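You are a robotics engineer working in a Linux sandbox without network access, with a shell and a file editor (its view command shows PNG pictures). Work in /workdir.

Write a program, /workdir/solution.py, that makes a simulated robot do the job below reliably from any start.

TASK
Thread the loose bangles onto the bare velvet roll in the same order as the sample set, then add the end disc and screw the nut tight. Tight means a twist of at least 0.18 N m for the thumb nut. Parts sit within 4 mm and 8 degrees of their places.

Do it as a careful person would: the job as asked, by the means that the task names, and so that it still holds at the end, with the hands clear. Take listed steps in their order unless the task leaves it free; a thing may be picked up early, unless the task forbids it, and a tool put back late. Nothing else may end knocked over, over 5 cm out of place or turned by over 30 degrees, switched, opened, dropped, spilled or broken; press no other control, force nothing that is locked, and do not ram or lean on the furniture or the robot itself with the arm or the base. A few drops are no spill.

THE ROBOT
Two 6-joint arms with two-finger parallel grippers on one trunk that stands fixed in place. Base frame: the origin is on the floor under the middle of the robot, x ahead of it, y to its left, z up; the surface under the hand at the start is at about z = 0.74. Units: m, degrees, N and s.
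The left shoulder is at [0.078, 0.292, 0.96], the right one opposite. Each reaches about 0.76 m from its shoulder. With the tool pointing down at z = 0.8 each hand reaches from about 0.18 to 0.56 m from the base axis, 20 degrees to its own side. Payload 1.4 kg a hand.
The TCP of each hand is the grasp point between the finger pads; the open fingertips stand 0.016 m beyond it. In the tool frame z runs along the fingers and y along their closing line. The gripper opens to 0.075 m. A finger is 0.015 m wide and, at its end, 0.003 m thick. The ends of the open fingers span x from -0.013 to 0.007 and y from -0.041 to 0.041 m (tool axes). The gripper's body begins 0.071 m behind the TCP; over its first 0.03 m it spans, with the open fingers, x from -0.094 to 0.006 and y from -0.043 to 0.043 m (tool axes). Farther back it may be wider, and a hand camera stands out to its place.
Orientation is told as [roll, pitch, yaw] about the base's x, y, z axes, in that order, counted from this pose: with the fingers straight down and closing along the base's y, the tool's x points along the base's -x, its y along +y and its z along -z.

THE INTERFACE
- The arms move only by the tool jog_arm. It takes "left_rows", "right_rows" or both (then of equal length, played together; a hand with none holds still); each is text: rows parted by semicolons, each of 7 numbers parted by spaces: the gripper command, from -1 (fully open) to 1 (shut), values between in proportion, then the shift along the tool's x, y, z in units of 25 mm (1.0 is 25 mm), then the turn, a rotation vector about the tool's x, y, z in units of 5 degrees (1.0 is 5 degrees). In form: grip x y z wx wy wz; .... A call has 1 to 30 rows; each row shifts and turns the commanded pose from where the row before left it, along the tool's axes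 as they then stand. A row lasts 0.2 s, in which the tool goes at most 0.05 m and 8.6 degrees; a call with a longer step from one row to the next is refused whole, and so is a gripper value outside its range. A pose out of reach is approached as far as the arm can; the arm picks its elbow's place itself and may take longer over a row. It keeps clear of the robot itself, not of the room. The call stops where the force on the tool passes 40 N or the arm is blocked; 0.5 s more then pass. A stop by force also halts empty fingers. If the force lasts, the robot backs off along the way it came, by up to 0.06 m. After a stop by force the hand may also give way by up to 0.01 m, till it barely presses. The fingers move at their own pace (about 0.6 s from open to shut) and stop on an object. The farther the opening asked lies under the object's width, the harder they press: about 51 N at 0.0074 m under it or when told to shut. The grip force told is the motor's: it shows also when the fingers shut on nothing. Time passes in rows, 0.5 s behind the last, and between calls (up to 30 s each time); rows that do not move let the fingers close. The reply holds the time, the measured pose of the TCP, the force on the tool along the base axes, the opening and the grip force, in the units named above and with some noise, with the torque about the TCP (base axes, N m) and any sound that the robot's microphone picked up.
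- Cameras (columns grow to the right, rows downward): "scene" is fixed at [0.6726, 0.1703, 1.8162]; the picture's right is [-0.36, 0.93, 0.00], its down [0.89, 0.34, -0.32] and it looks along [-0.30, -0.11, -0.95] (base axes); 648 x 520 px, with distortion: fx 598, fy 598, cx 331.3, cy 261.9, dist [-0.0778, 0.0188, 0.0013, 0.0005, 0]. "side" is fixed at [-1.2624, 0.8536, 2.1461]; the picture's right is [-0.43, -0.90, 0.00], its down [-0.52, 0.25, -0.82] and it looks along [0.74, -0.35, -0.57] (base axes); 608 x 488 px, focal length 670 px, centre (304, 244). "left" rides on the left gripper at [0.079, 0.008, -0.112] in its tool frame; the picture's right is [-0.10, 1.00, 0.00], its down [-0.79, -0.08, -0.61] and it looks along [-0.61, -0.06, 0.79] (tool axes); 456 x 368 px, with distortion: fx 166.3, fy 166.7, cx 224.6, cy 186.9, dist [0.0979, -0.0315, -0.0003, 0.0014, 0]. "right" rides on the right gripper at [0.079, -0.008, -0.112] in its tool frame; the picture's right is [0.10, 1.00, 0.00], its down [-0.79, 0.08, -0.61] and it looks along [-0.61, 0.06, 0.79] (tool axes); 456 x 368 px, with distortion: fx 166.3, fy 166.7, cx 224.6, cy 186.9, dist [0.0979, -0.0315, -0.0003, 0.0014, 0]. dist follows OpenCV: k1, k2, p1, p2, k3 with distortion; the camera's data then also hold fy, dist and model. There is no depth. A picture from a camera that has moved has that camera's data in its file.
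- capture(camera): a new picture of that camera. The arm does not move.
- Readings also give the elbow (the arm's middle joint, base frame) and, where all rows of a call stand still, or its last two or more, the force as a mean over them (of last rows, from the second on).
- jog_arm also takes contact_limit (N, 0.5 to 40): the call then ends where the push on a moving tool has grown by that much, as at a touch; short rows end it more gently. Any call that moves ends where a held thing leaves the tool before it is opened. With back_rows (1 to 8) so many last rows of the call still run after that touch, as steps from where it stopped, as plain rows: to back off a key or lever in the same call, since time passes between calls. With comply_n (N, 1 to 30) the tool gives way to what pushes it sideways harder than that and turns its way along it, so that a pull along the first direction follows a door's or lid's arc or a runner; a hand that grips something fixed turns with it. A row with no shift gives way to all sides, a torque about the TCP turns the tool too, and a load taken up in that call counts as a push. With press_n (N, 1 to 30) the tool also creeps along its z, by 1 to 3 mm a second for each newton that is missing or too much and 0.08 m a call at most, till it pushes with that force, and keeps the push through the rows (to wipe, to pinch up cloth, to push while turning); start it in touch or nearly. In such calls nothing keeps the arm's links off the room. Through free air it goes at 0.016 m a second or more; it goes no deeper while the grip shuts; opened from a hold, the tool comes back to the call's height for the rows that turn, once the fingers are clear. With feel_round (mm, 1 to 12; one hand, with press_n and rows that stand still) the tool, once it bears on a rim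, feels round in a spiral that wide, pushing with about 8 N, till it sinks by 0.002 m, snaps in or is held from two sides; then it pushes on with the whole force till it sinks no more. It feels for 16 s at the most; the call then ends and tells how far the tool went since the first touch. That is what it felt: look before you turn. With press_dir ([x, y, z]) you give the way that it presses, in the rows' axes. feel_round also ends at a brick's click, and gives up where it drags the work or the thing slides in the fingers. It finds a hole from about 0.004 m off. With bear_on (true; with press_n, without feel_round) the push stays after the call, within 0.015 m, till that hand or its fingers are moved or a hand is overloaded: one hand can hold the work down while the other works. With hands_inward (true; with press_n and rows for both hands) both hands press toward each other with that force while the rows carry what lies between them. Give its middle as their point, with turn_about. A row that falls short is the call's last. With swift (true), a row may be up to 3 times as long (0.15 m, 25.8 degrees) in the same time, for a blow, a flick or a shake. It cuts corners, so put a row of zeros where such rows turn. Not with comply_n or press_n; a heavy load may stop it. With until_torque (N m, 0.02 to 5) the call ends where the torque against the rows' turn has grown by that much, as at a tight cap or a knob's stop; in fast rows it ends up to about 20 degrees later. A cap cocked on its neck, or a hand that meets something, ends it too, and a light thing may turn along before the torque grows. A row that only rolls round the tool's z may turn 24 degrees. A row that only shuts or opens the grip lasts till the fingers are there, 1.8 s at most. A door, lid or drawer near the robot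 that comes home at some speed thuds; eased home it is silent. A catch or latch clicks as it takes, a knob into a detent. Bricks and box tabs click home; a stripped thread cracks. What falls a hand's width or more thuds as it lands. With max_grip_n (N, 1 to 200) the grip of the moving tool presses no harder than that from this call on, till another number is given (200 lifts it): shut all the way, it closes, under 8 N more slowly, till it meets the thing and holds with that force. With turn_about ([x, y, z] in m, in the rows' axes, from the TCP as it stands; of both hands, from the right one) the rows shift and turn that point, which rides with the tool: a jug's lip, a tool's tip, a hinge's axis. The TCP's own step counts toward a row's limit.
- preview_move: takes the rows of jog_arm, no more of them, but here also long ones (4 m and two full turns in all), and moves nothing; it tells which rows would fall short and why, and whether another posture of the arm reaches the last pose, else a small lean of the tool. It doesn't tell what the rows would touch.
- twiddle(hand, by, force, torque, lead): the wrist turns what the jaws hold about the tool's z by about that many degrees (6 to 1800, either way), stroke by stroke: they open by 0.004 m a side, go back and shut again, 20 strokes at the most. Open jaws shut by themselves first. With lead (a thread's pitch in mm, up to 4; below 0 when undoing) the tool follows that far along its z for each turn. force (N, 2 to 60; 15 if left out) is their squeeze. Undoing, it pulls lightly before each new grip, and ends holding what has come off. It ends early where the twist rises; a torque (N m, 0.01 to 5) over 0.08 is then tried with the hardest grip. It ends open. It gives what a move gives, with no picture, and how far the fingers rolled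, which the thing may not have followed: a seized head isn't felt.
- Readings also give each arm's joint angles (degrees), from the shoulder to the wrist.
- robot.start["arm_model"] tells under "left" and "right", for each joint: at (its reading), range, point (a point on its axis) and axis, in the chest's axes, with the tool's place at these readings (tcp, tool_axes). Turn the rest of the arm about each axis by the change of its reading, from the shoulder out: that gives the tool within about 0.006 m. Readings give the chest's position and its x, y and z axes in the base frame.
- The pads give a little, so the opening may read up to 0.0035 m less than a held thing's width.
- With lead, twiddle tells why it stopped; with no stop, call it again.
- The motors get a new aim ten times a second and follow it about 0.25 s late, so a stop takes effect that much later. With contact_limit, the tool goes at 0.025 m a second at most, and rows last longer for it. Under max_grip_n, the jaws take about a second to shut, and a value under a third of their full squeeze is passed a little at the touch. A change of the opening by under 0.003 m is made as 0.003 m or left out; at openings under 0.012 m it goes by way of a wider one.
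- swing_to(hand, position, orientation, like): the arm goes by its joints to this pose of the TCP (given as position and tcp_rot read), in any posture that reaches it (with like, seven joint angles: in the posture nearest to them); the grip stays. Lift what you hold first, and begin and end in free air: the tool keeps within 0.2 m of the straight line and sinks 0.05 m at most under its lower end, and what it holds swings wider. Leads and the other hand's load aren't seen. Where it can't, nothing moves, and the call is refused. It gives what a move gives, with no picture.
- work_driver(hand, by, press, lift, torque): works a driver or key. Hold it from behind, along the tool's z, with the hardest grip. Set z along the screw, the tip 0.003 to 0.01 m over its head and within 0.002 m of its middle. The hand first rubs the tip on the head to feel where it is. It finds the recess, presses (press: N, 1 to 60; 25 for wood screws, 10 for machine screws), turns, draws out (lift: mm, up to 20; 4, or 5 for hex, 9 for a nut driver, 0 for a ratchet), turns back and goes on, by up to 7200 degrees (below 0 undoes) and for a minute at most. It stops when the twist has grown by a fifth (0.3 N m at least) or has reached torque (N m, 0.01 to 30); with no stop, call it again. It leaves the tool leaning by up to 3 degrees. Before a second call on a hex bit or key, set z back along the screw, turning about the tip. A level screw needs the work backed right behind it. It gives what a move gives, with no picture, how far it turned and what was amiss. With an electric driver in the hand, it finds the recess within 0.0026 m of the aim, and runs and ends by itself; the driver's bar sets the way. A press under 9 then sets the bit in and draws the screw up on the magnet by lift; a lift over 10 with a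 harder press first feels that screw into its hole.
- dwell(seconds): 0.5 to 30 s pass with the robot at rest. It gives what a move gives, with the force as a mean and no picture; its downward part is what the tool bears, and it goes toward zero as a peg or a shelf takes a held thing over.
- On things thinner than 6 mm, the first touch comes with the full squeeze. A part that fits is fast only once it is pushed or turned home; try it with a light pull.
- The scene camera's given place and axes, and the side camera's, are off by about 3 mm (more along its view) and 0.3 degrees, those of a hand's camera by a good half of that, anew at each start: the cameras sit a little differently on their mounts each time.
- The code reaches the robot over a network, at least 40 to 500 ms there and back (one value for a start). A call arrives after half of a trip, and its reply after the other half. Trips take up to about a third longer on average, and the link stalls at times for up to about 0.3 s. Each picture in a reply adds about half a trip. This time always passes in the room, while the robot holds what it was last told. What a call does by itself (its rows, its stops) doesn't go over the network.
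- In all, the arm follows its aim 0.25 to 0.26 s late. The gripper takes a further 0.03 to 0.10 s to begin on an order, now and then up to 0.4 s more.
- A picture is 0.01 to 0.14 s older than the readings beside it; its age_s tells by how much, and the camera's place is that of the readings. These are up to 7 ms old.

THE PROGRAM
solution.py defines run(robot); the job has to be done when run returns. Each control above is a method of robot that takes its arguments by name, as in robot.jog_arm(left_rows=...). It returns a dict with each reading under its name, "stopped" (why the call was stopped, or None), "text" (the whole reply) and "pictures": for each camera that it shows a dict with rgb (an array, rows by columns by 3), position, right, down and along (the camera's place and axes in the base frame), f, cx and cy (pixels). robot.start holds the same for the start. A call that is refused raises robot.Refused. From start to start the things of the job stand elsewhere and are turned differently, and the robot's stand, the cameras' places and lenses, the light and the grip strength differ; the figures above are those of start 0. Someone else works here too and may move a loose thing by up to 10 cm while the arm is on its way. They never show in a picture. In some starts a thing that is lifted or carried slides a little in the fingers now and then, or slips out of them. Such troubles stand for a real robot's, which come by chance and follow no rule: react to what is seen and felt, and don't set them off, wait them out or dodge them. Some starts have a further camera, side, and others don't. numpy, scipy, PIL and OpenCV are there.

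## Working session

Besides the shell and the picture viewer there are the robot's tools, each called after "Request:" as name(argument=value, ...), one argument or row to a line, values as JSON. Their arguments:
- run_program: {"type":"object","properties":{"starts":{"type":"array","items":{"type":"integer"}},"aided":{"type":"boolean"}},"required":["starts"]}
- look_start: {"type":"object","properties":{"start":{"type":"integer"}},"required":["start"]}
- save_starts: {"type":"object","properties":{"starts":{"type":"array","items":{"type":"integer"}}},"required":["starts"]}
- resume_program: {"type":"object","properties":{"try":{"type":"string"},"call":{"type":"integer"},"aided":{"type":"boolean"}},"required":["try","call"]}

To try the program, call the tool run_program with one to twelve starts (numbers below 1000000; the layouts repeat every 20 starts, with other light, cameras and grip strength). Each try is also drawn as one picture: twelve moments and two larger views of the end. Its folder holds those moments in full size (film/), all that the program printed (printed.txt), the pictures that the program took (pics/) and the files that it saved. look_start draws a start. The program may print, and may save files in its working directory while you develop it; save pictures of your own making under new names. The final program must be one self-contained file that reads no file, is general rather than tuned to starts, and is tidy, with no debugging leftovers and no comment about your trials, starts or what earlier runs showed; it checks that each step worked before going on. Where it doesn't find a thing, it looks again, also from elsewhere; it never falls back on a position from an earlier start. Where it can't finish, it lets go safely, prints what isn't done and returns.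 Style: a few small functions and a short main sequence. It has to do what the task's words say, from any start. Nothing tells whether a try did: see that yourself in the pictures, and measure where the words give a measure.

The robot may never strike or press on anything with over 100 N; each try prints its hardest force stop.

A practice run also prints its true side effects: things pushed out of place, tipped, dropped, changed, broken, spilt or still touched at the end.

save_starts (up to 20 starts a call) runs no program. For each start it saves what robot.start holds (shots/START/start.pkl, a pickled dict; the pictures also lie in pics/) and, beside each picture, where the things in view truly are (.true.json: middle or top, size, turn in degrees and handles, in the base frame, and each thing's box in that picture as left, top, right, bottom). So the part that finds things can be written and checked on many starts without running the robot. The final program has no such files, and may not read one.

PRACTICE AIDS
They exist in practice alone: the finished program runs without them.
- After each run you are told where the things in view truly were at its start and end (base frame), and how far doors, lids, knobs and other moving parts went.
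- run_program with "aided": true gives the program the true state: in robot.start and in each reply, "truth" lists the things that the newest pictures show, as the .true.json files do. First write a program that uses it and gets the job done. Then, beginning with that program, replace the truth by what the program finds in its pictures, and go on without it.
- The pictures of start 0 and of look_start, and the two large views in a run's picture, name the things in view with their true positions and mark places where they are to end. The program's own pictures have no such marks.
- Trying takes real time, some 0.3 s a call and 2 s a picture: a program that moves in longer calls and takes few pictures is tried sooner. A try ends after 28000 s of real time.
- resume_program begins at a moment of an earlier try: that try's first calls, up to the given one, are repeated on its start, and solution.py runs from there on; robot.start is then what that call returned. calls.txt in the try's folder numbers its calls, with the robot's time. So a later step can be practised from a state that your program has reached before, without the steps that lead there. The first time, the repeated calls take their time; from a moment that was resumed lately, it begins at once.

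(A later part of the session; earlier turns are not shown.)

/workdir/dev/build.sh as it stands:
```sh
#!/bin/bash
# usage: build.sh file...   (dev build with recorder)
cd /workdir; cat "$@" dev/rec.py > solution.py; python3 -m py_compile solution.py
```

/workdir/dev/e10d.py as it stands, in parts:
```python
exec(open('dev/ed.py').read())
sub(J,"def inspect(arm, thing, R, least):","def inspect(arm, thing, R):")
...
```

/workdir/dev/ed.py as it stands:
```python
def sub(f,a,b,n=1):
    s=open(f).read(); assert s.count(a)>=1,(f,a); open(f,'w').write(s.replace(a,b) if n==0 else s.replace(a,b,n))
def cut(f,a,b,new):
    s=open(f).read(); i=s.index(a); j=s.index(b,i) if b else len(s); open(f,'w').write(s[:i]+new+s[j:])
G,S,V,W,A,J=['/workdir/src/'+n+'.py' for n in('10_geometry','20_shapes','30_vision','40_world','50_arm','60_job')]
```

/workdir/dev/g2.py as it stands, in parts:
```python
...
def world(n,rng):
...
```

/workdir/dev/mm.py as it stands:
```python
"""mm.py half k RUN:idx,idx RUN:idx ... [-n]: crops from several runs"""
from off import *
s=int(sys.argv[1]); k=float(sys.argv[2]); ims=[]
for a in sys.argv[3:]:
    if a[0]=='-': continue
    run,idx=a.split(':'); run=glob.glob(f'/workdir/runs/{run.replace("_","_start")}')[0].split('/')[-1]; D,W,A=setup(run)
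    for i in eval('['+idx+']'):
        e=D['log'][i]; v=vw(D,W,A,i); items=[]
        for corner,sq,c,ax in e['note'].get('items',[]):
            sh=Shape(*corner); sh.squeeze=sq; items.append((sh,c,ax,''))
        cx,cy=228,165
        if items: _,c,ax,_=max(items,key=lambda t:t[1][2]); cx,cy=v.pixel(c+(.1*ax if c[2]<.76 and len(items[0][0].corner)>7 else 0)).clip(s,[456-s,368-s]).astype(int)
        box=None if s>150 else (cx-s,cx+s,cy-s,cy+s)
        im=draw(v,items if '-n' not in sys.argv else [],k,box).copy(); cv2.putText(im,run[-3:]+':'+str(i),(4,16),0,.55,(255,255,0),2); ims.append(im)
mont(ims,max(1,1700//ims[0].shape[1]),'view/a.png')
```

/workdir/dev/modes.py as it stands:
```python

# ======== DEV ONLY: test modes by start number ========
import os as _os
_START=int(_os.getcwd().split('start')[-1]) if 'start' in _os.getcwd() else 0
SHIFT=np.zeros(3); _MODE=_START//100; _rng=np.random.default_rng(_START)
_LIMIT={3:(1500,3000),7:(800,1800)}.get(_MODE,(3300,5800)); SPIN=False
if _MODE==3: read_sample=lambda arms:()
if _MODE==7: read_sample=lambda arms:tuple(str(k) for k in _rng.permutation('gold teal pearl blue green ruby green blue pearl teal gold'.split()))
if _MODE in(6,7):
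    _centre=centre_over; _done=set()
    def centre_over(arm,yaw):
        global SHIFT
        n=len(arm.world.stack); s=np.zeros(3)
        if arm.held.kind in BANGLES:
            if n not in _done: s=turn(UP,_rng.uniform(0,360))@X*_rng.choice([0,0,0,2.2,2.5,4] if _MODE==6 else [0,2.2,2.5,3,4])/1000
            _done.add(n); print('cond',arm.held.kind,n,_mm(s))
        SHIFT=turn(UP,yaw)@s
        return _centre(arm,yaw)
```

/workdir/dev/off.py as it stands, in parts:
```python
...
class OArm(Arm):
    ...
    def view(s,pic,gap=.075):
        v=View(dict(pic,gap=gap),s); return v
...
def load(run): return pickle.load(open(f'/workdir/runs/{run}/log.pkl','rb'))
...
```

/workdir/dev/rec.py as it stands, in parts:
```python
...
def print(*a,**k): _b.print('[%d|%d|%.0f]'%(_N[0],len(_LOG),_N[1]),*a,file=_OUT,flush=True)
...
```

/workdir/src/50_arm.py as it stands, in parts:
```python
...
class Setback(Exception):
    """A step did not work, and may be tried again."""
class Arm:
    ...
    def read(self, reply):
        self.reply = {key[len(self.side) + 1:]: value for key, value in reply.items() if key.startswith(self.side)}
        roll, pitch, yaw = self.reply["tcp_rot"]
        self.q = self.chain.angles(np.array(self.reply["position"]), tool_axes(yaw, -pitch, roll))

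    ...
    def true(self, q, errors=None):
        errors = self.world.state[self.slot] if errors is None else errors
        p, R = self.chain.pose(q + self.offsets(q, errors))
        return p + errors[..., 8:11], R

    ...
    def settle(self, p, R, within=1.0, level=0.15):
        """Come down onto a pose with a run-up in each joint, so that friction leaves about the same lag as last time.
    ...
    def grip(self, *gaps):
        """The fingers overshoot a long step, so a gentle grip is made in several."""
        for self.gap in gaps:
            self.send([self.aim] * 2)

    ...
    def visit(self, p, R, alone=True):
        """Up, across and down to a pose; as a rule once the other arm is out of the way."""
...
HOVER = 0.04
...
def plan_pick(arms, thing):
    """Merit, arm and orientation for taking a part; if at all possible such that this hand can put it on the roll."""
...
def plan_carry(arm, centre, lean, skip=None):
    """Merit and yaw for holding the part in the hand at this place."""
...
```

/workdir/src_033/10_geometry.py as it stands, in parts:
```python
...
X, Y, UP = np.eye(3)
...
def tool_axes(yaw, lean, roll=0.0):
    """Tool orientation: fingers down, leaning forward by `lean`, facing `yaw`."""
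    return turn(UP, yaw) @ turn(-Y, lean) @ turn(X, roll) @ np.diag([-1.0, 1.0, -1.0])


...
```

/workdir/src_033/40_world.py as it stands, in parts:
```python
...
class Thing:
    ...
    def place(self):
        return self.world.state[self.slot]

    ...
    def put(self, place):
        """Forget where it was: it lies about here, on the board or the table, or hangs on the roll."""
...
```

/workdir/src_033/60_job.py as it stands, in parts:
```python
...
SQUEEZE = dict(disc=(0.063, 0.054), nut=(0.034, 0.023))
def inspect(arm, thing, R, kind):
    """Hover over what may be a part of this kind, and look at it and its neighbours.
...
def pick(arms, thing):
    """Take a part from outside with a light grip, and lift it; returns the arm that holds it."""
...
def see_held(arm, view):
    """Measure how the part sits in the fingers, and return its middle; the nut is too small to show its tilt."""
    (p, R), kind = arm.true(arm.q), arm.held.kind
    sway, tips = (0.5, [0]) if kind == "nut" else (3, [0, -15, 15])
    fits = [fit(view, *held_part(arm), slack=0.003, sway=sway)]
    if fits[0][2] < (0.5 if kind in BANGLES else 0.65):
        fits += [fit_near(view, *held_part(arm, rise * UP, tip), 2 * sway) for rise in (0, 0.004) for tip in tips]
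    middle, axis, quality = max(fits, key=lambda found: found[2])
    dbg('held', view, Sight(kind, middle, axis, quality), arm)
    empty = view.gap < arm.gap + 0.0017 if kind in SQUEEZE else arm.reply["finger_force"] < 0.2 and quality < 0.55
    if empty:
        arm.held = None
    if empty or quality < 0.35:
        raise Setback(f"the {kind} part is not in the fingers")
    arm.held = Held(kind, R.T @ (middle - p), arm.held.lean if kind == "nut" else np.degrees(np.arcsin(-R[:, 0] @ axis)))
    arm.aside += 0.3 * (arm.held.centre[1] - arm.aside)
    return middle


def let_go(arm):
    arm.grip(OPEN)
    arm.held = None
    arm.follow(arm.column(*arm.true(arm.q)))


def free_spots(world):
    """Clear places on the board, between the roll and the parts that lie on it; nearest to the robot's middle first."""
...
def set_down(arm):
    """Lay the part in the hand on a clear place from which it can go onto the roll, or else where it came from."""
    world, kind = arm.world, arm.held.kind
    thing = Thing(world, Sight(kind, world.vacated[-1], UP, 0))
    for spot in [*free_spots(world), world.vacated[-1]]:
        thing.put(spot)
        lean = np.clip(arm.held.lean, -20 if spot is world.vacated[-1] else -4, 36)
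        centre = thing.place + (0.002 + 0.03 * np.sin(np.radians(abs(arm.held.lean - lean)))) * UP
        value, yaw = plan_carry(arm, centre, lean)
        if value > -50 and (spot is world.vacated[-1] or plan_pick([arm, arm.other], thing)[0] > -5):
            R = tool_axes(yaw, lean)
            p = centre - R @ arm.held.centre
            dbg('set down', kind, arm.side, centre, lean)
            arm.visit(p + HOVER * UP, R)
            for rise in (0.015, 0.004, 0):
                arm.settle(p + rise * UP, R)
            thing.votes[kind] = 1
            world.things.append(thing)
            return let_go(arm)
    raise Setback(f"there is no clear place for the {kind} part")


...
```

```bash
cd /workdir && grep -B2 -A1 "leant\|out of reach" runs/03[23]_start*/out.txt | grep -v "  low\|RENEW" | cut -c6-260
```

```text
032_start801/out.txt-[633|185|1400] ===== gold
032_start801/out.txt-[639|186|1421] inspect left gold [0.218 0.238 0.759] tilt 28 gold q0.67 d (-0.6 +0.2 +1.3) tilt 30 T(+6.3 +1.3 +3.1) tilt 0 
032_start801/out.txt:[639|186|1421] the gold part is out of reach; trying again
032_start801/out.txt-[691|202|1532] map disc(0.35,0.42) gold(0.22,0.24) nut(0.28,-0.01)

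032_start801/out.txt-[837|242|1970] map disc(0.35,0.42) gold(0.22,0.24) nut(0.29,-0.00)
032_start801/out.txt-[843|243|2023] inspect left gold [0.219 0.238 0.759] tilt 28 gold q0.71 d (-0.4 +0.1 +0.7) tilt 30 T(+6.7 +1.0 +2.9) tilt 0 
032_start801/out.txt:[848|243|2043] TEXT left hand out of reach, approached as far as the arm can: row 6 (row 6: the arm would meet the robot's body; short by 0.004 m and 0.0 degrees)
032_start801/out.txt-[849|243|2044] the left arm stopped: it would meet the robot or leave its reach; trying again

032_start801/out.txt-[963|277|2320] map disc(0.35,0.42) gold(0.22,0.24) nut(0.29,-0.01)
032_start801/out.txt-[969|278|2372] inspect left gold [0.219 0.238 0.759] tilt 29 gold q0.68 d (-0.6 +0.1 +1.7) tilt 31 T(+6.7 +1.4 +3.3) tilt 0 
032_start801/out.txt:[969|278|2372] the gold part is out of reach; trying again
032_start801/out.txt-[1021|294|2486] map disc(0.35,0.42) gold(0.22,0.24) nut(0.29,-0.00)

032_start802/out.txt-[1103|234|2188] stroke q0.67 z0.933 -120 roll [0.386, 0.028]   85/0 tw   0   2   2   8   8   5   6   3   8  18 | off -0.6 -1.8 -0.2 max 4.6 f +0.8 +0.8 3 max 3.4 rise 0.14
032_start802/out.txt-[1112|235|2204] stroke q0.72 z0.933 -120 roll [0.388, 0.025]   76/0 tw  -2  31 | off -0.1 -2.5 -0.0 max 2.6 f +0.3 +0.3 4 max 1.0 rise 0.29
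032_start802/out.txt:[1114|235|2207] TEXT left hand out of reach, approached as far as the arm can: row 1 (row 1: the arm can't take that pose from this posture; short by 0.0 m and 4.0 degrees)
032_start802/out.txt-[1127|236|2229] stroke q0.68 z0.933  134 roll [0.389, 0.026]   74/0 tw   2  26  35 | off -2.0 +0.8 -7.0 max 4.4 f +1.2 -2.5 7 max 3.4 rise 0.33

032_start805/out.txt-[62|18|159] ===== gold
032_start805/out.txt-[66|19|171] inspect right gold [ 0.209 -0.213  0.757] tilt 26 gold q0.62 d (-1.2 -1.0 +1.8) tilt 29 T(+2.2 -2.4 +1.4) tilt 0 
032_start805/out.txt:[66|19|171] the gold part is out of reach; trying again
032_start805/out.txt-[74|20|199] inspect left gold [0.221 0.224 0.757] tilt 7 gold q0.65 d (-1.9 +0.8 +1.4) tilt 8 T(+5.1 -1.5 +0.7) tilt 0 

032_start805/out.txt-[708|203|1420] inspect right gold [ 0.209 -0.213  0.757] tilt 14 none T(+2.5 -2.0 +0.9) tilt 0 
032_start805/out.txt-[712|204|1435] inspect right gold [ 0.208 -0.213  0.759] tilt 27 gold q0.46 d (-0.2 -0.1 +0.5) tilt 30 T(+1.4 -2.3 +2.5) tilt 0 
032_start805/out.txt:[712|204|1435] the gold part is out of reach; trying again
032_start805/out.txt-[765|220|1540] map disc(0.40,0.42) gold(0.21,-0.21) nut(0.23,0.02)

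032_start805/out.txt-[1116|298|2422] inspect left nut [0.498 0.146 0.758] tilt 0 none T(+169.0 +46.5 -181.5) tilt 0 
032_start805/out.txt-[1123|299|2456] inspect right nut [0.256 0.07  0.758] tilt 0 none T(-73.2 -28.7 -181.7) tilt 0 
032_start805/out.txt:[1127|299|2476] TEXT the right forearm leant on something, up to 5 N
032_start805/out.txt-[1128|300|2476] inspect right nut [0.186 0.038 0.76 ] tilt 0 none T(-142.9 -60.9 -179.6) tilt 0 
032_start805/out.txt-[1128|300|2476] no nut part is found within reach; trying again
032_start805/out.txt:[1129|300|2480] TEXT the right forearm leant on something, up to 5 N
032_start805/out.txt:[1130|300|2482] TEXT the right forearm leant on something, up to 5 N
032_start805/out.txt:[1131|300|2491] TEXT the right forearm leant on something, up to 5 N
032_start805/out.txt-[1134|301|2494] inspect right nut [0.412 0.087 0.778] tilt 0 none T(+83.2 -12.3 -161.6) tilt 0 

032_start806/out.txt-[727|188|1899] inspect right blue [ 0.204 -0.036  0.746] tilt 19 none T(-25.4 -58.9 -35.1) tilt 90 
032_start806/out.txt-[731|189|1913] inspect right blue [0.219 0.024 0.782] tilt 31 blue q0.61 d (-0.1 +0.8 -0.3) tilt 34 T(-10.4 +1.5 +1.0) tilt 90 
032_start806/out.txt:[736|189|1933] TEXT right hand out of reach, approached as far as the arm can: row 6 (row 6: the arm would meet the robot's body; short by 0.003 m and 0.0 degrees)
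032_start806/out.txt-[737|189|1934] the right arm stopped: it would meet the robot or leave its reach; trying again

032_start806/out.txt-[886|222|2470] inspect right blue [0.223 0.017 0.778] tilt 11 none T(-5.7 -6.5 -3.0) tilt 90 
032_start806/out.txt-[890|223|2485] inspect right blue [0.219 0.024 0.781] tilt 30 blue q0.62 d (-0.0 +0.7 -0.4) tilt 34 T(-10.1 +1.5 +0.4) tilt 90 
032_start806/out.txt:[895|223|2504] TEXT right hand out of reach, approached as far as the arm can: row 2 (row 2: the arm would meet the robot's body; short by 0.004 m and 0.0 degrees)
032_start806/out.txt-[896|223|2505] the right arm stopped: it would meet the robot or leave its reach; trying again

032_start810/out.txt-[266|83|562] ===== ruby
032_start810/out.txt-[273|84|586] inspect left ruby [ 0.628 -0.051  0.754] tilt 5 ruby q0.49 d (+1.5 -1.1 -1.0) tilt 6 T(-9.7 -3.4 -8.9) tilt 0 
032_start810/out.txt:[273|84|586] the ruby part is out of reach; trying again
032_start810/out.txt-[326|100|701] map blue(0.39,-0.19) disc(0.59,0.20) gold(0.36,-0.29) green(0.40,0.24) nut(0.41,-0.08) pearl(0.49,0.10) ruby(0.63,-0.05) teal(0.54,0.32)

032_start810/out.txt-[1177|247|2451] stroke q0.67 z0.934  -95 roll [0.526, -0.071]  -96/0 tw   4   3   1   3   6   8   6   8   3   6 | off +0.2 +4.8 -5.3 max 6.6 f -0.3 -1.7 6 max 3.8 rise 0.04
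032_start810/out.txt-[1200|248|2498] stroke q0.68 z0.933  149 roll [0.525, -0.071]  -97/0 tw  -4   5   2   5   6   3   5   4   2   2 | off +2.0 +5.5 -4.4 max 7.5 f -0.2 -1.0 5 max 5.0 rise 0.02
032_start810/out.txt:[1202|248|2500] TEXT right hand out of reach, approached as far as the arm can: row 1 (row 1: the arm can't take that pose from this posture; short by 0.0 m and 3.0 degrees)
032_start810/out.txt-[1221|249|2540] stroke q0.69 z0.933   43 roll [0.524, -0.071]  -98/0 tw  -2   5   1   8  14  30  26 | off -0.8 -0.1 -2.5 max 3.3 f +0.7 +0.5 6 max 4.0 rise 0.25
```

```bash
cd /workdir && awk -F'[][|]' '$3>=178 && $3<=192' runs/032_start809/out.txt | grep -v "RENEW" | cut -c1-200; python3 - <<'E'
import pickle
D=pickle.load(open('/workdir/runs/032_start809/log.pkl','rb'))
print([t['centre'] for t in D['start']['truth'] if 'nut' in t['name']])
for i in range(179,190):
    e=D['log'][i]; print(i,e['side'],[(t['centre'],t['tilt'],t['yaw']) for t in e['truth'] if 'nut' in t['name']],e['read'][e['side']+'_finger_gap'],e['read'][e['side']+'_finger_force'])
E
grep -h "LEFT" runs/03[23]_start*/out.txt | sed 's/^\[[^]]*\] //; s/left_rows\|right_rows//; s/(left hand)\|(right hand)//' | cut -c1-80 | sort | uniq -c | sort -rn | head -12
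```

```text
[557|178|1088] cap disc q0.61/0.75 (+2.0 +0.5 +162.3) tilt 1 ([0.425, -0.023, 0.918], 0)
[557|178|1088] ===== nut
[563|179|1108] inspect right nut [ 0.33  -0.073  0.76 ] tilt 0 nut q0.82 d (-0.6 -0.7 +0.8) tilt 0 T(+0.6 -3.8 -1.3) tilt 0 
[566|180|1114] track right nut [ 0.33  -0.073  0.76 ] tilt 0 nut q0.83 d (-0.3 -0.4 -0.0) tilt 0 T(+0.6 -3.8 -1.3) tilt 0 m1(+3.1 +0.1 -2.4)
[568|181|1116] track right nut [ 0.33  -0.073  0.759] tilt 0 nut q0.82 d (-0.5 -0.5 +0.4) tilt 0 T(+0.6 -3.9 -1.5) tilt 0 m1(+1.4 -0.6 -0.1)
[570|182|1118] track right nut [ 0.33  -0.073  0.76 ] tilt 0 nut q0.82 d (-0.1 -0.4 +0.5) tilt 0 T(+0.5 -4.0 -1.4) tilt 0 m1(-0.4 -1.0 -0.4)
[570|182|1118] grip miss (+0.3 -0.9 -0.7)
[574|183|1122] held nut q0.65 in(-1.6 +0.1 +9.7) L28.7/-0 g27.4 T(+0.5 -3.6 -0.5) tilt 1
[575|183|1122] LEFT right_rows stopped in row 15 (right hand): the held thing left the tool; the commanded pose is now the measured one
[575|183|1126] TEXT heard: thud
[579|184|1132] held nut q0.35 in(-7.9 -1.4 +13.3) L28.8/-0 g22.5 T(+108.2 +54.2 +200.0) tilt 1
[579|184|1132] the nut part is not in the fingers; trying again
[580|184|1133] set down nut right [ 0.307 -0.005  0.761] 28.666
[598|186|1173] cap nut q0.69/0.32 (+9.0 +2.3 +184.4) tilt 26 ([0.32, -0.078, 0.761], 0)
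[602|187|1183] inspect right nut [ 0.307 -0.005  0.759] tilt 0 none T(-13.4 +73.5 -2.0) tilt 0 m3(+0.7 +0.0 +0.1)
[606|188|1198] inspect right nut [ 0.322 -0.081  0.758] tilt 0 nut q0.80 d (-0.9 -1.0 +1.5) tilt 0 T(+1.8 -2.9 -2.8) tilt 0 
[609|189|1204] track right nut [ 0.322 -0.081  0.758] tilt 0 nut q0.81 d (-1.1 -1.1 +1.7) tilt 0 T(+1.8 -2.9 -2.8) tilt 0 m1(-0.6 -0.1 -0.4)
[611|190|1207] track right nut [ 0.322 -0.081  0.759] tilt 0 nut q0.82 d (-0.7 -0.8 +1.2) tilt 0 T(+1.6 -3.1 -2.2) tilt 0 m1(+0.7 -0.5 +0.3)
[613|191|1209] track right nut [ 0.321 -0.081  0.759] tilt 0 nut q0.80 d (-0.9 -0.9 +0.8) tilt 0 T(+1.4 -3.3 -1.7) tilt 0 m1(-0.0 +0.2 -0.4)
[613|191|1209] grip miss (+0.0 +0.3 -0.6)
[617|192|1213] held nut q0.76 in(+0.1 -0.1 +8.6) L24.6/0 g27.4 T(+1.2 -3.9 +0.1) tilt 1
[[0.329, -0.069, 0.761]]
179 right [([0.329, -0.069, 0.761], 0, 43.0)] 0.075 0.1
180 right [([0.329, -0.069, 0.761], 0, 43.0)] 0.075 0.0
181 right [([0.329, -0.069, 0.761], 0, 43.0)] 0.075 0.0
182 right [([0.324, -0.074, 0.792], 1, 44.0)] 0.0274 45.5
183 right [([0.32, -0.078, 0.761], 0, 70.0)] 0.0225 0.1
184 right [([0.32, -0.078, 0.761], 0, 70.0)] 0.0745 0.0
185 right [([0.32, -0.078, 0.761], 0, 70.0)] 0.0745 0.1
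186 right [([0.32, -0.078, 0.761], 0, 70.0)] 0.0745 0.0
187 right [([0.32, -0.078, 0.761], 0, 70.0)] 0.0745 0.1
188 right [([0.32, -0.078, 0.761], 0, 70.0)] 0.0745 0.1
189 right [([0.32, -0.078, 0.761], 0, 70.0)] 0.0745 0.0
    187 LEFT  stopped in row 2 : the held thing left the tool; the commanded pose is now
     10 LEFT  stopped in row 1 : the held thing left the tool; the commanded pose is now
      4 LEFT  stopped in row 3 : the held thing left the tool; the commanded pose is now
      2 LEFT  stopped in row 4 : the held thing left the tool; the commanded pose is now
      1 LEFT hand stopped : the held thing left the tool; the commanded pose is now the 
      1 LEFT  stopped in row 9 : the held thing left the tool; the commanded pose is now
      1 LEFT  stopped in row 8 : the held thing left the tool; the commanded pose is now
      1 LEFT  stopped in row 15 : the held thing left the tool; the commanded pose is no
```

```bash
cd /workdir && python3 - <<'E'
exec(open('dev/ed.py').read())
sub(J,'''    empty = view.gap < arm.gap + 0.0017 if kind in SQUEEZE else arm.reply["finger_force"] < 0.2 and quality < 0.55
    if empty:
''','''    loose = arm.reply["finger_force"] < 0.25 and (quality < 0.55 or (middle - p) @ R[:, 2] > 0.02)
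    empty = view.gap < arm.gap + 0.0017 if kind in SQUEEZE else loose
    if empty:
''')
sub(J,'''    for spot in [*free_spots(world), world.vacated[-1]]:
        thing.put(spot)
        lean = np.clip(arm.held.lean, -20 if spot is world.vacated[-1] else -4, 36)
''','''    for spot, lean in itertools.product([*free_spots(world), world.vacated[-1]], np.unique(np.clip(arm.held.lean, [-38, -20, -4], 36))):
        thing.put(spot)
''')
E
cat >> dev/modes.py <<'E'
if _MODE==4:
    _KIND=['blue','nut','teal','gold'][_START%4]; _LIMIT=(1200,2000); _add=add
    read_sample=lambda arms:(_KIND,)*(_KIND!='nut')
    def add(arms,kind):
        global LEANS
        if kind!=_KIND:
            if kind=='disc' and _KIND=='nut': _add(arms,kind); return
            raise Setback('dev end')
        W=arms[0].world; keep=LEANS; LEANS=np.array([-50.,-44.])
        try:
            things=sorted([t for t in W.things if t.kind==kind],key=lambda t:t.place[0]); LEANS=keep
            t=things[0]; _,arm,R=plan_pick(arms,t); inspect(arm,t,R,kind)
            for LEANS in (np.array([-50.,-44.]),np.array([-38.]),np.array([-32.])):
                if plan_pick(arms,t)[0]>-50: break
            arm=pick(arms,t)
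        finally: LEANS=keep
        lean=arm.held.lean+90
        for spot in free_spots(W)[::1+_START%3]:
            c=spot+(.0145 if kind=='nut' else .032)*UP; v,yaw=plan_carry(arm,c,lean)
            if v>-50: break
        print('TOPPLE',kind,c,lean,v); R=tool_axes(yaw,lean); p=c-R@arm.held.centre
        arm.visit(p+HOVER*UP,R)
        for rise in(.015,.004,0): arm.settle(p+rise*UP,R)
        arm.grip(*([.033] if kind=='nut' else [.062,.066])); let_go(arm)
        _add(arms,kind); raise Setback('dev end, on')
E
bash dev/build.sh src/*.py dev/dbg.py dev/modes.py; python3 - <<'E'
import json,glob
for n in range(20):
    tt={}
    for f in glob.glob(f'/workdir/shots/{n}/pics/*.true.json'):
        j=json.load(open(f)); j=j if isinstance(j,list) else j['things']
        for t in j: tt[str(t['centre'])]=t
    k=['blue','nut','teal','gold'][n%4]
    print(n,k,sorted(t['centre'][:2] for t in tt.values() if k in t['name'])[0],end='; ')
E
```

```text
0 blue [0.268, 0.146]; 1 nut [0.278, -0.007]; 2 teal [0.23, 0.372]; 3 gold [0.377, -0.235]; 4 blue [0.245, -0.035]; 5 nut [0.231, 0.017]; 6 teal [0.244, -0.315]; 7 gold [0.345, -0.33]; 8 blue [0.224, 0.005]; 9 nut [0.329, -0.069]; 10 teal [0.377, -0.428]; 11 gold [0.212, 0.166]; 12 blue [0.303, 0.098]; 13 nut [0.324, -0.036]; 14 teal [0.257, -0.281]; 15 gold [0.245, 0.08]; 16 blue [0.345, -0.085]; 17 nut [0.25, -0.05]; 18 teal [0.303, -0.272]; 19 gold [0.205, -0.148]; 
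```

Request:
run_program(
  starts=[400,404,408,405,421,406,411,419],
  aided=true,
)

```text
start 400: the program ran to its end; ended at 207 s after 76 calls; force stops 0; side effects: none; picture: runs/034_start400/film.png
truly, at the start (base frame, m): bare bangle roll middle [0.375, 0.025, 0.841], turned -90.0 degrees; gold chain bangle middle [0.238, -0.109, 0.756], turned -123.0 degrees; teal silk bangle middle [0.321, 0.429, 0.746], turned 128.0 degrees; pearl bangle middle [0.352, -0.334, 0.753], turned -178.0 degrees; blue silk bangle middle [0.268, 0.146, 0.757], turned -173.0 degrees; green silk bangle middle [0.345, -0.18, 0.756], turned -90.0 degrees; broad ruby bangle middle [0.498, 0.164, 0.762], turned 31.0 degrees; green silk bangle middle [0.245, 0.325, 0.756], turned -90.0 degrees; blue silk bangle middle [0.395, -0.076, 0.757], turned -2.0 degrees; pearl bangle middle [0.361, 0.165, 0.756], turned 161.0 degrees; teal silk bangle middle [0.245, -0.275, 0.757], turned -90.0 degrees; gold chain bangle middle [0.24, 0.245, 0.756], turned 98.0 degrees; end disc middle [0.424, 0.319, 0.756], turned 116.0 degrees; thumb nut middle [0.245, 0.025, 0.761], turned -90.0 degrees; sample bangle set middle [0.444, -0.19, 0.847], turned -90.0 degrees; bangle set board middle [0.345, 0.025, 0.745], turned -90.0 degrees
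truly, at the end (base frame, m): bare bangle roll middle [0.375, 0.025, 0.841], turned -90.0 degrees; gold chain bangle middle [0.238, -0.109, 0.756], turned -123.0 degrees; teal silk bangle middle [0.321, 0.429, 0.746], turned 128.0 degrees; pearl bangle middle [0.352, -0.334, 0.753], turned -178.0 degrees; blue silk bangle middle [0.268, 0.146, 0.757], turned -173.0 degrees; green silk bangle middle [0.345, -0.18, 0.756], turned -90.0 degrees; broad ruby bangle middle [0.498, 0.164, 0.762], turned 31.0 degrees; green silk bangle middle [0.245, 0.325, 0.756], turned -90.0 degrees; blue silk bangle middle [0.395, -0.076, 0.757], turned -2.0 degrees; pearl bangle middle [0.361, 0.165, 0.756], turned 161.0 degrees; teal silk bangle middle [0.245, -0.275, 0.757], turned -90.0 degrees; gold chain bangle middle [0.24, 0.245, 0.756], turned 98.0 degrees; end disc middle [0.424, 0.319, 0.756], turned 116.0 degrees; thumb nut middle [0.245, 0.025, 0.761], turned -90.0 degrees

start 404: the program ran to its end; ended at 249 s after 85 calls; force stops 0; side effects: none; picture: runs/034_start404/film.png
truly, at the start (base frame, m): bare bangle roll middle [0.375, 0.075, 0.841], turned -90.0 degrees; gold chain bangle middle [0.236, -0.128, 0.756], turned -177.0 degrees; teal silk bangle middle [0.347, 0.416, 0.757], turned -86.0 degrees; pearl bangle middle [0.407, -0.291, 0.752], turned -95.0 degrees; blue silk bangle middle [0.302, 0.194, 0.757], turned 3.0 degrees; green silk bangle middle [0.203, 0.047, 0.756], turned -88.0 degrees; broad ruby bangle middle [0.445, 0.244, 0.763], turned 119.0 degrees; green silk bangle middle [0.232, 0.472, 0.745], turned -109.0 degrees; blue silk bangle middle [0.245, -0.035, 0.757], turned -90.0 degrees; pearl bangle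 middle [0.325, 0.306, 0.756], turned -169.0 degrees; teal silk bangle middle [0.207, -0.222, 0.757], turned -55.0 degrees; gold chain bangle middle [0.245, 0.28, 0.756], turned -90.0 degrees; end disc middle [0.443, 0.473, 0.745], turned 92.0 degrees; thumb nut middle [0.318, -0.018, 0.761], turned 65.0 degrees; sample bangle set middle [0.444, -0.14, 0.847], turned -90.0 degrees; bangle set board middle [0.345, 0.075, 0.745], turned -90.0 degrees
truly, at the end (base frame, m): bare bangle roll middle [0.375, 0.076, 0.841], turned -90.0 degrees; gold chain bangle middle [0.236, -0.128, 0.756], turned -177.0 degrees; teal silk bangle middle [0.347, 0.416, 0.757], turned -86.0 degrees; pearl bangle middle [0.407, -0.291, 0.752], turned -95.0 degrees; blue silk bangle middle [0.302, 0.194, 0.757], turned 3.0 degrees; green silk bangle middle [0.203, 0.047, 0.756], turned -88.0 degrees; broad ruby bangle middle [0.445, 0.244, 0.763], turned 119.0 degrees; green silk bangle middle [0.232, 0.472, 0.745], turned -109.0 degrees; blue silk bangle middle [0.245, -0.035, 0.757], turned -90.0 degrees; pearl bangle middle [0.325, 0.306, 0.756], turned -169.0 degrees; teal silk bangle middle [0.207, -0.222, 0.757], turned -55.0 degrees; gold chain bangle middle [0.245, 0.28, 0.756], turned -90.0 degrees; end disc middle [0.443, 0.473, 0.745], turned 92.0 degrees; thumb nut middle [0.318, -0.018, 0.761], turned 65.0 degrees

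start 408: the program ran to its end; ended at 238 s after 80 calls; force stops 0; side effects: none; picture: runs/034_start408/film.png
truly, at the start (base frame, m): bare bangle roll middle [0.386, 0.129, 0.841], turned 5.0 degrees; gold chain bangle middle [0.332, -0.051, 0.756], turned -174.0 degrees; teal silk bangle middle [0.43, 0.475, 0.746], turned 151.0 degrees; pearl bangle middle [0.433, -0.256, 0.756], turned -99.0 degrees; blue silk bangle middle [0.251, 0.191, 0.757], turned -40.0 degrees; green silk bangle middle [0.307, -0.175, 0.756], turned -12.0 degrees; broad ruby bangle middle [0.504, 0.229, 0.76], turned -112.0 degrees; green silk bangle middle [0.237, 0.469, 0.745], turned 93.0 degrees; blue silk bangle middle [0.224, 0.005, 0.757], turned 76.0 degrees; pearl bangle middle [0.399, 0.244, 0.756], turned -173.0 degrees; teal silk bangle middle [0.218, -0.223, 0.757], turned -168.0 degrees; gold chain bangle middle [0.281, 0.317, 0.756], turned -85.0 degrees; end disc middle [0.412, 0.347, 0.756], turned 49.0 degrees; thumb nut middle [0.241, 0.117, 0.761], turned 10.0 degrees; sample bangle set middle [0.444, -0.14, 0.847], turned -90.0 degrees; bangle set board middle [0.345, 0.075, 0.745], turned -90.0 degrees
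truly, at the end (base frame, m): bare bangle roll middle [0.386, 0.129, 0.841], turned 5.0 degrees; gold chain bangle middle [0.332, -0.051, 0.756], turned -174.0 degrees; teal silk bangle middle [0.43, 0.475, 0.746], turned 151.0 degrees; pearl bangle middle [0.433, -0.256, 0.756], turned -99.0 degrees; blue silk bangle middle [0.251, 0.191, 0.757], turned -41.0 degrees; green silk bangle middle [0.307, -0.175, 0.756], turned -12.0 degrees; broad ruby bangle middle [0.504, 0.229, 0.76], turned -112.0 degrees; green silk bangle middle [0.237, 0.469, 0.745], turned 93.0 degrees; blue silk bangle middle [0.224, 0.005, 0.757], turned 76.0 degrees; pearl bangle middle [0.399, 0.244, 0.756], turned -173.0 degrees; teal silk bangle middle [0.218, -0.223, 0.757], turned -168.0 degrees; gold chain bangle middle [0.281, 0.317, 0.756], turned -85.0 degrees; end disc middle [0.412, 0.347, 0.756], turned 49.0 degrees; thumb nut middle [0.241, 0.117, 0.761], turned 10.0 degrees

start 405: the program ran to its end; ended at 333 s after 123 calls; force stops 0; side effects: none; picture: runs/034_start405/film.png
truly, at the start (base frame, m): bare bangle roll middle [0.369, -0.036, 0.841], turned 47.0 degrees; gold chain bangle middle [0.207, -0.211, 0.756], turned -1.0 degrees; teal silk bangle middle [0.249, 0.422, 0.746], turned 94.0 degrees; pearl bangle middle [0.336, -0.328, 0.756], turned -59.0 degrees; blue silk bangle middle [0.23, 0.127, 0.757], turned -90.0 degrees; green silk bangle middle [0.308, -0.21, 0.756], turned -180.0 degrees; broad ruby bangle middle [0.488, 0.114, 0.76], turned 174.0 degrees; green silk bangle middle [0.378, 0.294, 0.756], turned -110.0 degrees; blue silk bangle middle [0.231, -0.093, 0.757], turned -90.0 degrees; pearl bangle middle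 [0.315, 0.144, 0.756], turned -20.0 degrees; teal silk bangle middle [0.225, -0.309, 0.757], turned -24.0 degrees; gold chain bangle middle [0.216, 0.225, 0.756], turned -10.0 degrees; end disc middle [0.399, 0.421, 0.745], turned 175.0 degrees; thumb nut middle [0.231, 0.017, 0.761], turned -90.0 degrees; sample bangle set middle [0.431, -0.197, 0.847], turned -90.0 degrees; bangle set board middle [0.331, 0.018, 0.745], turned -90.0 degrees
truly, at the end (base frame, m): bare bangle roll middle [0.369, -0.036, 0.841], turned 47.0 degrees; gold chain bangle middle [0.207, -0.211, 0.756], turned -1.0 degrees; teal silk bangle middle [0.249, 0.422, 0.746], turned 94.0 degrees; pearl bangle middle [0.336, -0.328, 0.756], turned -59.0 degrees; blue silk bangle middle [0.23, 0.127, 0.757], turned -90.0 degrees; green silk bangle middle [0.308, -0.21, 0.756], turned -180.0 degrees; broad ruby bangle middle [0.488, 0.114, 0.76], turned 174.0 degrees; green silk bangle middle [0.378, 0.294, 0.756], turned -110.0 degrees; blue silk bangle middle [0.231, -0.093, 0.757], turned -90.0 degrees; pearl bangle middle [0.314, 0.145, 0.756], turned -19.0 degrees; teal silk bangle middle [0.225, -0.309, 0.757], turned -24.0 degrees; gold chain bangle middle [0.216, 0.225, 0.756], turned -10.0 degrees; end disc middle [0.369, -0.037, 0.918], turned 109.0 degrees; thumb nut middle [0.231, 0.017, 0.761], turned -90.0 degrees

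start 421: the program ran to its end; ended at 290 s after 122 calls; force stops 0; side effects: none; picture: runs/034_start421/film.png
truly, at the start (base frame, m): bare bangle roll middle [0.397, 0.064, 0.841], turned -113.0 degrees; gold chain bangle middle [0.212, -0.189, 0.756], turned 35.0 degrees; teal silk bangle middle [0.357, 0.311, 0.757], turned -91.0 degrees; pearl bangle middle [0.335, -0.355, 0.751], turned -168.0 degrees; blue silk bangle middle [0.214, 0.1, 0.757], turned -89.0 degrees; green silk bangle middle [0.206, 0.009, 0.756], turned -179.0 degrees; broad ruby bangle middle [0.506, 0.214, 0.762], turned 28.0 degrees; green silk bangle middle [0.44, 0.422, 0.745], turned -100.0 degrees; blue silk bangle middle [0.329, -0.155, 0.757], turned -74.0 degrees; pearl bangle middle [0.355, 0.216, 0.756], turned -91.0 degrees; teal silk bangle middle [0.213, -0.286, 0.757], turned 0.0 degrees; gold chain bangle middle [0.212, 0.237, 0.756], turned 70.0 degrees; end disc middle [0.34, 0.424, 0.745], turned -73.0 degrees; thumb nut middle [0.278, -0.007, 0.761], turned -74.0 degrees; sample bangle set middle [0.446, -0.206, 0.847], turned -91.0 degrees; bangle set board middle [0.351, 0.011, 0.745], turned -91.0 degrees
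truly, at the end (base frame, m): bare bangle roll middle [0.397, 0.064, 0.841], turned -113.0 degrees; gold chain bangle middle [0.212, -0.189, 0.756], turned 35.0 degrees; teal silk bangle middle [0.357, 0.311, 0.757], turned -91.0 degrees; pearl bangle middle [0.335, -0.355, 0.751], turned -168.0 degrees; blue silk bangle middle [0.214, 0.1, 0.757], turned -89.0 degrees; green silk bangle middle [0.206, 0.009, 0.756], turned -179.0 degrees; broad ruby bangle middle [0.506, 0.214, 0.762], turned 28.0 degrees; green silk bangle middle [0.44, 0.422, 0.745], turned -100.0 degrees; blue silk bangle middle [0.329, -0.155, 0.757], turned -74.0 degrees; pearl bangle middle [0.355, 0.216, 0.756], turned -91.0 degrees; teal silk bangle middle [0.213, -0.286, 0.757], turned 0.0 degrees; gold chain bangle middle [0.212, 0.237, 0.756], turned 70.0 degrees; end disc middle [0.398, 0.063, 0.918], turned -131.0 degrees; thumb nut middle [0.278, -0.007, 0.761], turned -74.0 degrees

start 406: the program ran to its end; ended at 394 s after 161 calls; force stops 0; side effects: none; picture: runs/034_start406/film.png
truly, at the start (base frame, m): bare bangle roll middle [0.381, -0.059, 0.841], turned -135.0 degrees; gold chain bangle middle [0.263, -0.206, 0.756], turned -91.0 degrees; teal silk bangle middle [0.365, 0.368, 0.746], turned -130.0 degrees; pearl bangle middle [0.386, -0.386, 0.751], turned -121.0 degrees; blue silk bangle middle [0.219, 0.052, 0.757], turned 163.0 degrees; green silk bangle middle [0.343, -0.219, 0.756], turned -89.0 degrees; broad ruby bangle middle [0.498, 0.152, 0.76], turned 44.0 degrees; green silk bangle middle [0.323, 0.261, 0.756], turned -135.0 degrees; blue silk bangle middle [0.205, -0.079, 0.757], turned -81.0 degrees; pearl bangle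 middle [0.326, 0.127, 0.756], turned 159.0 degrees; teal silk bangle middle [0.244, -0.315, 0.757], turned -89.0 degrees; gold chain bangle middle [0.236, 0.19, 0.756], turned -89.0 degrees; end disc middle [0.438, 0.278, 0.756], turned 12.0 degrees; thumb nut middle [0.24, -0.015, 0.761], turned -89.0 degrees; bangle set board middle [0.34, -0.014, 0.745], turned -89.0 degrees; sample bangle set middle [0.442, -0.227, 0.847], turned -89.0 degrees
truly, at the end (base frame, m): bare bangle roll middle [0.381, -0.059, 0.841], turned -135.0 degrees; gold chain bangle middle [0.264, -0.206, 0.756], turned -91.0 degrees; teal silk bangle middle [0.381, -0.059, 0.779], turned 97.0 degrees; pearl bangle middle [0.386, -0.386, 0.751], turned -121.0 degrees; blue silk bangle middle [0.219, 0.052, 0.757], turned 163.0 degrees; green silk bangle middle [0.343, -0.219, 0.756], turned -89.0 degrees; broad ruby bangle middle [0.498, 0.152, 0.76], turned 44.0 degrees; green silk bangle middle [0.324, 0.261, 0.756], turned -135.0 degrees; blue silk bangle middle [0.205, -0.079, 0.757], turned -81.0 degrees; pearl bangle middle [0.327, 0.127, 0.756], turned 159.0 degrees; teal silk bangle middle [0.403, 0.077, 0.781], turned -72.0 degrees; gold chain bangle middle [0.237, 0.19, 0.756], turned -89.0 degrees; end disc middle [0.438, 0.278, 0.756], turned 12.0 degrees; thumb nut middle [0.24, -0.015, 0.761], turned -89.0 degrees; sample bangle set middle [0.442, -0.227, 0.847], turned -89.0 degrees

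start 411: the program ran to its end; ended at 205 s after 76 calls; force stops 0; side effects: none; picture: runs/034_start411/film.png
truly, at the start (base frame, m): bare bangle roll middle [0.384, -0.068, 0.841], turned -141.0 degrees; gold chain bangle middle [0.258, -0.294, 0.756], turned -69.0 degrees; teal silk bangle middle [0.316, 0.368, 0.746], turned -98.0 degrees; pearl bangle middle [0.369, -0.361, 0.756], turned -67.0 degrees; blue silk bangle middle [0.218, 0.053, 0.757], turned -3.0 degrees; green silk bangle middle [0.345, -0.23, 0.756], turned -90.0 degrees; broad ruby bangle middle [0.531, 0.251, 0.752], turned 146.0 degrees; green silk bangle middle [0.224, 0.281, 0.756], turned 24.0 degrees; blue silk bangle middle [0.374, 0.089, 0.757], turned -162.0 degrees; pearl bangle middle [0.345, 0.18, 0.756], turned -90.0 degrees; teal silk bangle middle [0.239, -0.123, 0.757], turned -16.0 degrees; gold chain bangle middle [0.212, 0.166, 0.756], turned -145.0 degrees; end disc middle [0.326, 0.274, 0.756], turned -172.0 degrees; thumb nut middle [0.245, -0.025, 0.761], turned -90.0 degrees; bangle set board middle [0.345, -0.025, 0.745], turned -90.0 degrees; sample bangle set middle [0.444, -0.24, 0.847], turned -90.0 degrees
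truly, at the end (base frame, m): bare bangle roll middle [0.384, -0.068, 0.841], turned -141.0 degrees; gold chain bangle middle [0.258, -0.294, 0.756], turned -69.0 degrees; teal silk bangle middle [0.316, 0.368, 0.746], turned -98.0 degrees; pearl bangle middle [0.369, -0.361, 0.756], turned -67.0 degrees; blue silk bangle middle [0.218, 0.053, 0.757], turned -3.0 degrees; green silk bangle middle [0.345, -0.23, 0.756], turned -90.0 degrees; broad ruby bangle middle [0.531, 0.251, 0.752], turned 146.0 degrees; green silk bangle middle [0.224, 0.281, 0.756], turned 24.0 degrees; blue silk bangle middle [0.374, 0.089, 0.757], turned -162.0 degrees; pearl bangle middle [0.345, 0.18, 0.756], turned -90.0 degrees; teal silk bangle middle [0.239, -0.123, 0.757], turned -16.0 degrees; gold chain bangle middle [0.212, 0.166, 0.756], turned -145.0 degrees; end disc middle [0.326, 0.274, 0.756], turned -172.0 degrees; thumb nut middle [0.245, -0.025, 0.761], turned -90.0 degrees; sample bangle set middle [0.444, -0.24, 0.847], turned -90.0 degrees

start 419: the program ran to its end; ended at 186 s after 74 calls; force stops 0; side effects: none; picture: runs/034_start419/film.png
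truly, at the start (base frame, m): bare bangle roll middle [0.396, 0.103, 0.841], turned 135.0 degrees; gold chain bangle middle [0.205, -0.148, 0.756], turned 90.0 degrees; teal silk bangle middle [0.389, 0.474, 0.746], turned -173.0 degrees; pearl bangle middle [0.341, -0.325, 0.745], turned -76.0 degrees; blue silk bangle middle [0.245, 0.185, 0.757], turned -90.0 degrees; green silk bangle middle [0.222, -0.047, 0.756], turned -88.0 degrees; broad ruby bangle middle [0.507, 0.255, 0.759], turned -20.0 degrees; green silk bangle middle [0.27, 0.48, 0.745], turned 9.0 degrees; blue silk bangle middle [0.399, -0.023, 0.757], turned -82.0 degrees; pearl bangle middle [0.325, 0.287, 0.756], turned 75.0 degrees; teal silk bangle middle [0.208, -0.284, 0.753], turned 167.0 degrees; gold chain bangle middle [0.216, 0.356, 0.756], turned -2.0 degrees; end disc middle [0.445, 0.375, 0.756], turned -90.0 degrees; thumb nut middle [0.269, 0.071, 0.761], turned 74.0 degrees; sample bangle set middle [0.444, -0.14, 0.847], turned -90.0 degrees; bangle set board middle [0.345, 0.075, 0.745], turned -90.0 degrees
truly, at the end (base frame, m): bare bangle roll middle [0.396, 0.103, 0.841], turned 135.0 degrees; gold chain bangle middle [0.205, -0.148, 0.756], turned 90.0 degrees; teal silk bangle middle [0.389, 0.474, 0.746], turned -173.0 degrees; pearl bangle middle [0.341, -0.325, 0.745], turned -76.0 degrees; blue silk bangle middle [0.245, 0.185, 0.757], turned -90.0 degrees; green silk bangle middle [0.222, -0.047, 0.756], turned -88.0 degrees; broad ruby bangle middle [0.507, 0.255, 0.759], turned -20.0 degrees; green silk bangle middle [0.27, 0.48, 0.745], turned 9.0 degrees; blue silk bangle middle [0.399, -0.023, 0.757], turned -82.0 degrees; pearl bangle middle [0.325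, 0.287, 0.756], turned 75.0 degrees; teal silk bangle middle [0.208, -0.284, 0.753], turned 167.0 degrees; gold chain bangle middle [0.216, 0.356, 0.756], turned -2.0 degrees; end disc middle [0.445, 0.375, 0.756], turned -90.0 degrees; thumb nut middle [0.269, 0.071, 0.761], turned 74.0 degrees
```

```bash
cd /workdir && for s in 400 404 408 405 421 406 411 419; do echo "== $s"; sed -n '/=====/,$p' runs/034_start$s/out.txt | grep -v "RENEW\|LEFT\|  low\|track" | cut -c1-170 | tail -14; done
```

```text
== 400
[54|16|115] ===== blue
[60|17|166] inspect left blue [0.27  0.141 0.756] tilt 0 blue q0.76 d (+3.7 -2.9 -2.4) tilt 0 T(+1.8 -4.6 -1.0) tilt 0 
[71|20|192] grip miss (-0.6 -0.6 +10.0)
[71|20|192] Not finished: the hand does not get to the blue part. On the roll: nothing; the nut is not tight.
[76|20|207] cpu 68 wall 473
== 404
[55|16|125] ===== blue
[62|17|179] inspect left blue [ 0.234 -0.036  0.758] tilt 0 blue q0.78 d (+2.8 -2.1 +0.2) tilt 0 T(-10.7 -0.8 +1.3) tilt 0 
[80|20|231] grip miss (+2.5 +6.4 +20.8)
[80|20|231] Not finished: the hand does not get to the blue part. On the roll: nothing; the nut is not tight.
[85|20|249] cpu 71 wall 519
== 408
[54|16|122] ===== blue
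[61|17|177] inspect left blue [0.222 0.003 0.759] tilt 0 blue q0.73 d (+0.8 -0.7 +0.8) tilt 0 T(-1.9 -2.2 +2.0) tilt 0 
[75|20|220] grip miss (-0.8 -0.8 +6.8)
[75|20|220] Not finished: the hand does not get to the blue part. On the roll: nothing; the nut is not tight.
[80|20|237] cpu 68 wall 527
== 405
[54|16|126] ===== disc
[60|17|177] inspect left disc [0.402 0.419 0.746] tilt 0 disc q0.65 d (-0.2 -0.1 +0.4) tilt 0 T(+3.3 -1.8 +0.5) tilt 0 
[68|20|193] grip miss (-0.0 +0.6 -0.6)
[72|21|198] held disc q0.67 in(+1.6 +1.0 +12.0) L20.7/-0 g57.6 T(+5.1 -0.3 -0.8) tilt 1
[76|21|212] watch 19.358 -47.377 -7.377 0.205
[95|28|247] sunk disc 22.7 TRUE(+0.7 -0.7 +167.0) 2/0 g57.6
[98|29|252] cap disc q0.67/0.75 (+2.6 -0.8 +164.7) tilt 1 ([0.37, -0.037, 0.918], 0)
[98|29|252] ===== nut
[105|30|276] inspect right nut [0.24  0.017 0.751] tilt 0 nut q0.58 d (+5.1 +3.0 -16.6) tilt 0 T(+9.2 +0.1 -10.3) tilt 0 
[118|33|316] grip miss (-0.3 -1.9 +11.8)
[118|33|316] Not finished: the hand does not get to the nut part. On the roll: disc; the nut is not tight.
[123|33|333] cpu 78 wall 661
== 421
[54|16|110] ===== disc
[60|17|160] inspect left disc [0.348 0.423 0.744] tilt 0 disc q0.71 d (+1.0 +0.9 -0.8) tilt 0 T(+7.8 -1.2 -1.2) tilt 0 
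[69|20|176] grip miss (-0.4 -0.2 -0.6)
[73|21|180] held disc q0.76 in(-0.3 +0.7 +11.7) L20.3/0 g57.3 T(+8.4 -1.8 -2.1) tilt 1
[77|21|191] watch 19.514 -34.29 105.71 0.206
[94|28|216] sunk disc 23.3 TRUE(+1.4 -0.3 +168.0) 1/0 g57.3
[97|29|220] cap disc q0.68/0.73 (+3.8 +1.0 +162.5) tilt 2 ([0.398, 0.063, 0.918], 0)
[97|29|220] ===== nut
[103|30|236] inspect left nut [ 0.286 -0.005  0.761] tilt 0 nut q0.77 d (+1.1 +0.6 +0.8) tilt 0 T(+7.5 +1.8 +0.4) tilt 0 
[117|33|273] grip miss (+0.2 -0.1 +8.4)
[117|33|273] Not finished: the hand does not get to the nut part. On the roll: disc; the nut is not tight.
[122|33|290] cpu 71 wall 574
== 406
[75|21|193] held teal q0.81 in(-1.9 -0.1 +11.6) L-43.8/-1 g57.1 T(-7.2 -0.8 +4.6) tilt 0
[75|21|193] TOPPLE teal [0.3972 0.0743 0.783 ] 46.107087770391985 4.933143023703219
[92|22|246] inspect left teal [0.358 0.368 0.746] tilt 0 teal q0.73 d (+1.8 +0.7 +0.0) tilt 0 T(-6.7 +0.3 +0.2) tilt 0 m3(-0.6 -0.3 -1.2)
[101|25|265] grip miss (+0.5 +0.7 +8.1)
[101|25|265] the hand does not get to the teal part; trying again
[108|26|282] inspect left teal [0.358 0.369 0.746] tilt 0 teal q0.74 d (-0.9 +1.2 -0.2) tilt 0 T(-6.7 +0.5 +0.2) tilt 0 
[117|29|300] grip miss (+0.6 +0.4 -0.6)
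[122|30|306] held teal q0.71 in(+1.9 -0.0 +11.0) L19.6/-1 g58.1 T(-5.7 +1.9 +0.1) tilt 1
[126|30|322] watch 19.398 -48.934 -8.934 0.206
[152|39|367] sunk teal 0.0 TRUE(+0.8 -0.7 +166.0) 3/0 g58.1
[153|39|369] TEXT heard: thud
[155|40|372] check teal q0.75 gain +0.29 caught z149 tilt 45 q0.20 [(28, 0)]
[155|40|372] Not finished: dev end, on. On the roll: teal; the nut is not tight.
[161|40|394] cpu 86 wall 764
== 411
[54|16|114] ===== gold
[60|17|165] inspect left gold [0.205 0.162 0.758] tilt 0 gold q0.59 d (-1.8 +1.1 +2.0) tilt 0 T(-6.6 -3.6 +2.1) tilt 0 
[71|20|190] grip miss (-0.2 -0.2 +9.2)
[71|20|190] Not finished: the hand does not get to the gold part. On the roll: nothing; the nut is not tight.
[76|20|204] cpu 70 wall 468
== 419
[54|16|109] ===== gold
[58|17|146] inspect right gold [ 0.2   -0.149  0.758] tilt 0 gold q0.67 d (-0.6 -0.2 +1.4) tilt 0 T(-4.8 -0.7 +2.0) tilt 0 
[69|20|170] grip miss (-0.4 -0.0 +9.1)
[69|20|170] Not finished: the hand does not get to the gold part. On the roll: nothing; the nut is not tight.
[74|20|186] cpu 66 wall 444
```

```bash
cd /workdir && rm -f view/*.png; grep "nut" runs/034_start405/out.txt | cut -c1-170; python3 dev/mm.py 50 4 034_405:29,30,31,32
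```

```text
[54|16|126] map blue(0.23,-0.09) blue(0.23,0.13) disc(0.40,0.42) gold(0.21,-0.21) gold(0.22,0.22) green(0.31,-0.21) green(0.38,0.29) nut(0.23,0.01) pearl(0.32,0.14) pearl
[98|29|252] ===== nut
[105|30|276] inspect right nut [0.24  0.017 0.751] tilt 0 nut q0.58 d (+5.1 +3.0 -16.6) tilt 0 T(+9.2 +0.1 -10.3) tilt 0 
[113|31|308] track left nut [0.24  0.017 0.751] tilt 0 nut q0.68 d (-9.4 -2.6 +6.0) tilt 0 T(+9.2 +0.1 -10.3) tilt 0 m1(+2.6 -0.8 -1.1)
[115|32|311] track left nut [0.236 0.015 0.761] tilt 0 nut q0.84 d (-0.3 -0.2 -1.3) tilt 0 T(+4.8 -1.8 -0.0) tilt 0 m1(-0.8 -0.5 -1.6)
[118|33|316] track left nut [0.236 0.015 0.761] tilt 0 nut q0.78 d (+0.1 -0.3 -4.0) tilt 0 T(+4.7 -1.9 -0.2) tilt 0 
[118|33|316] Not finished: the hand does not get to the nut part. On the roll: disc; the nut is not tight.
```

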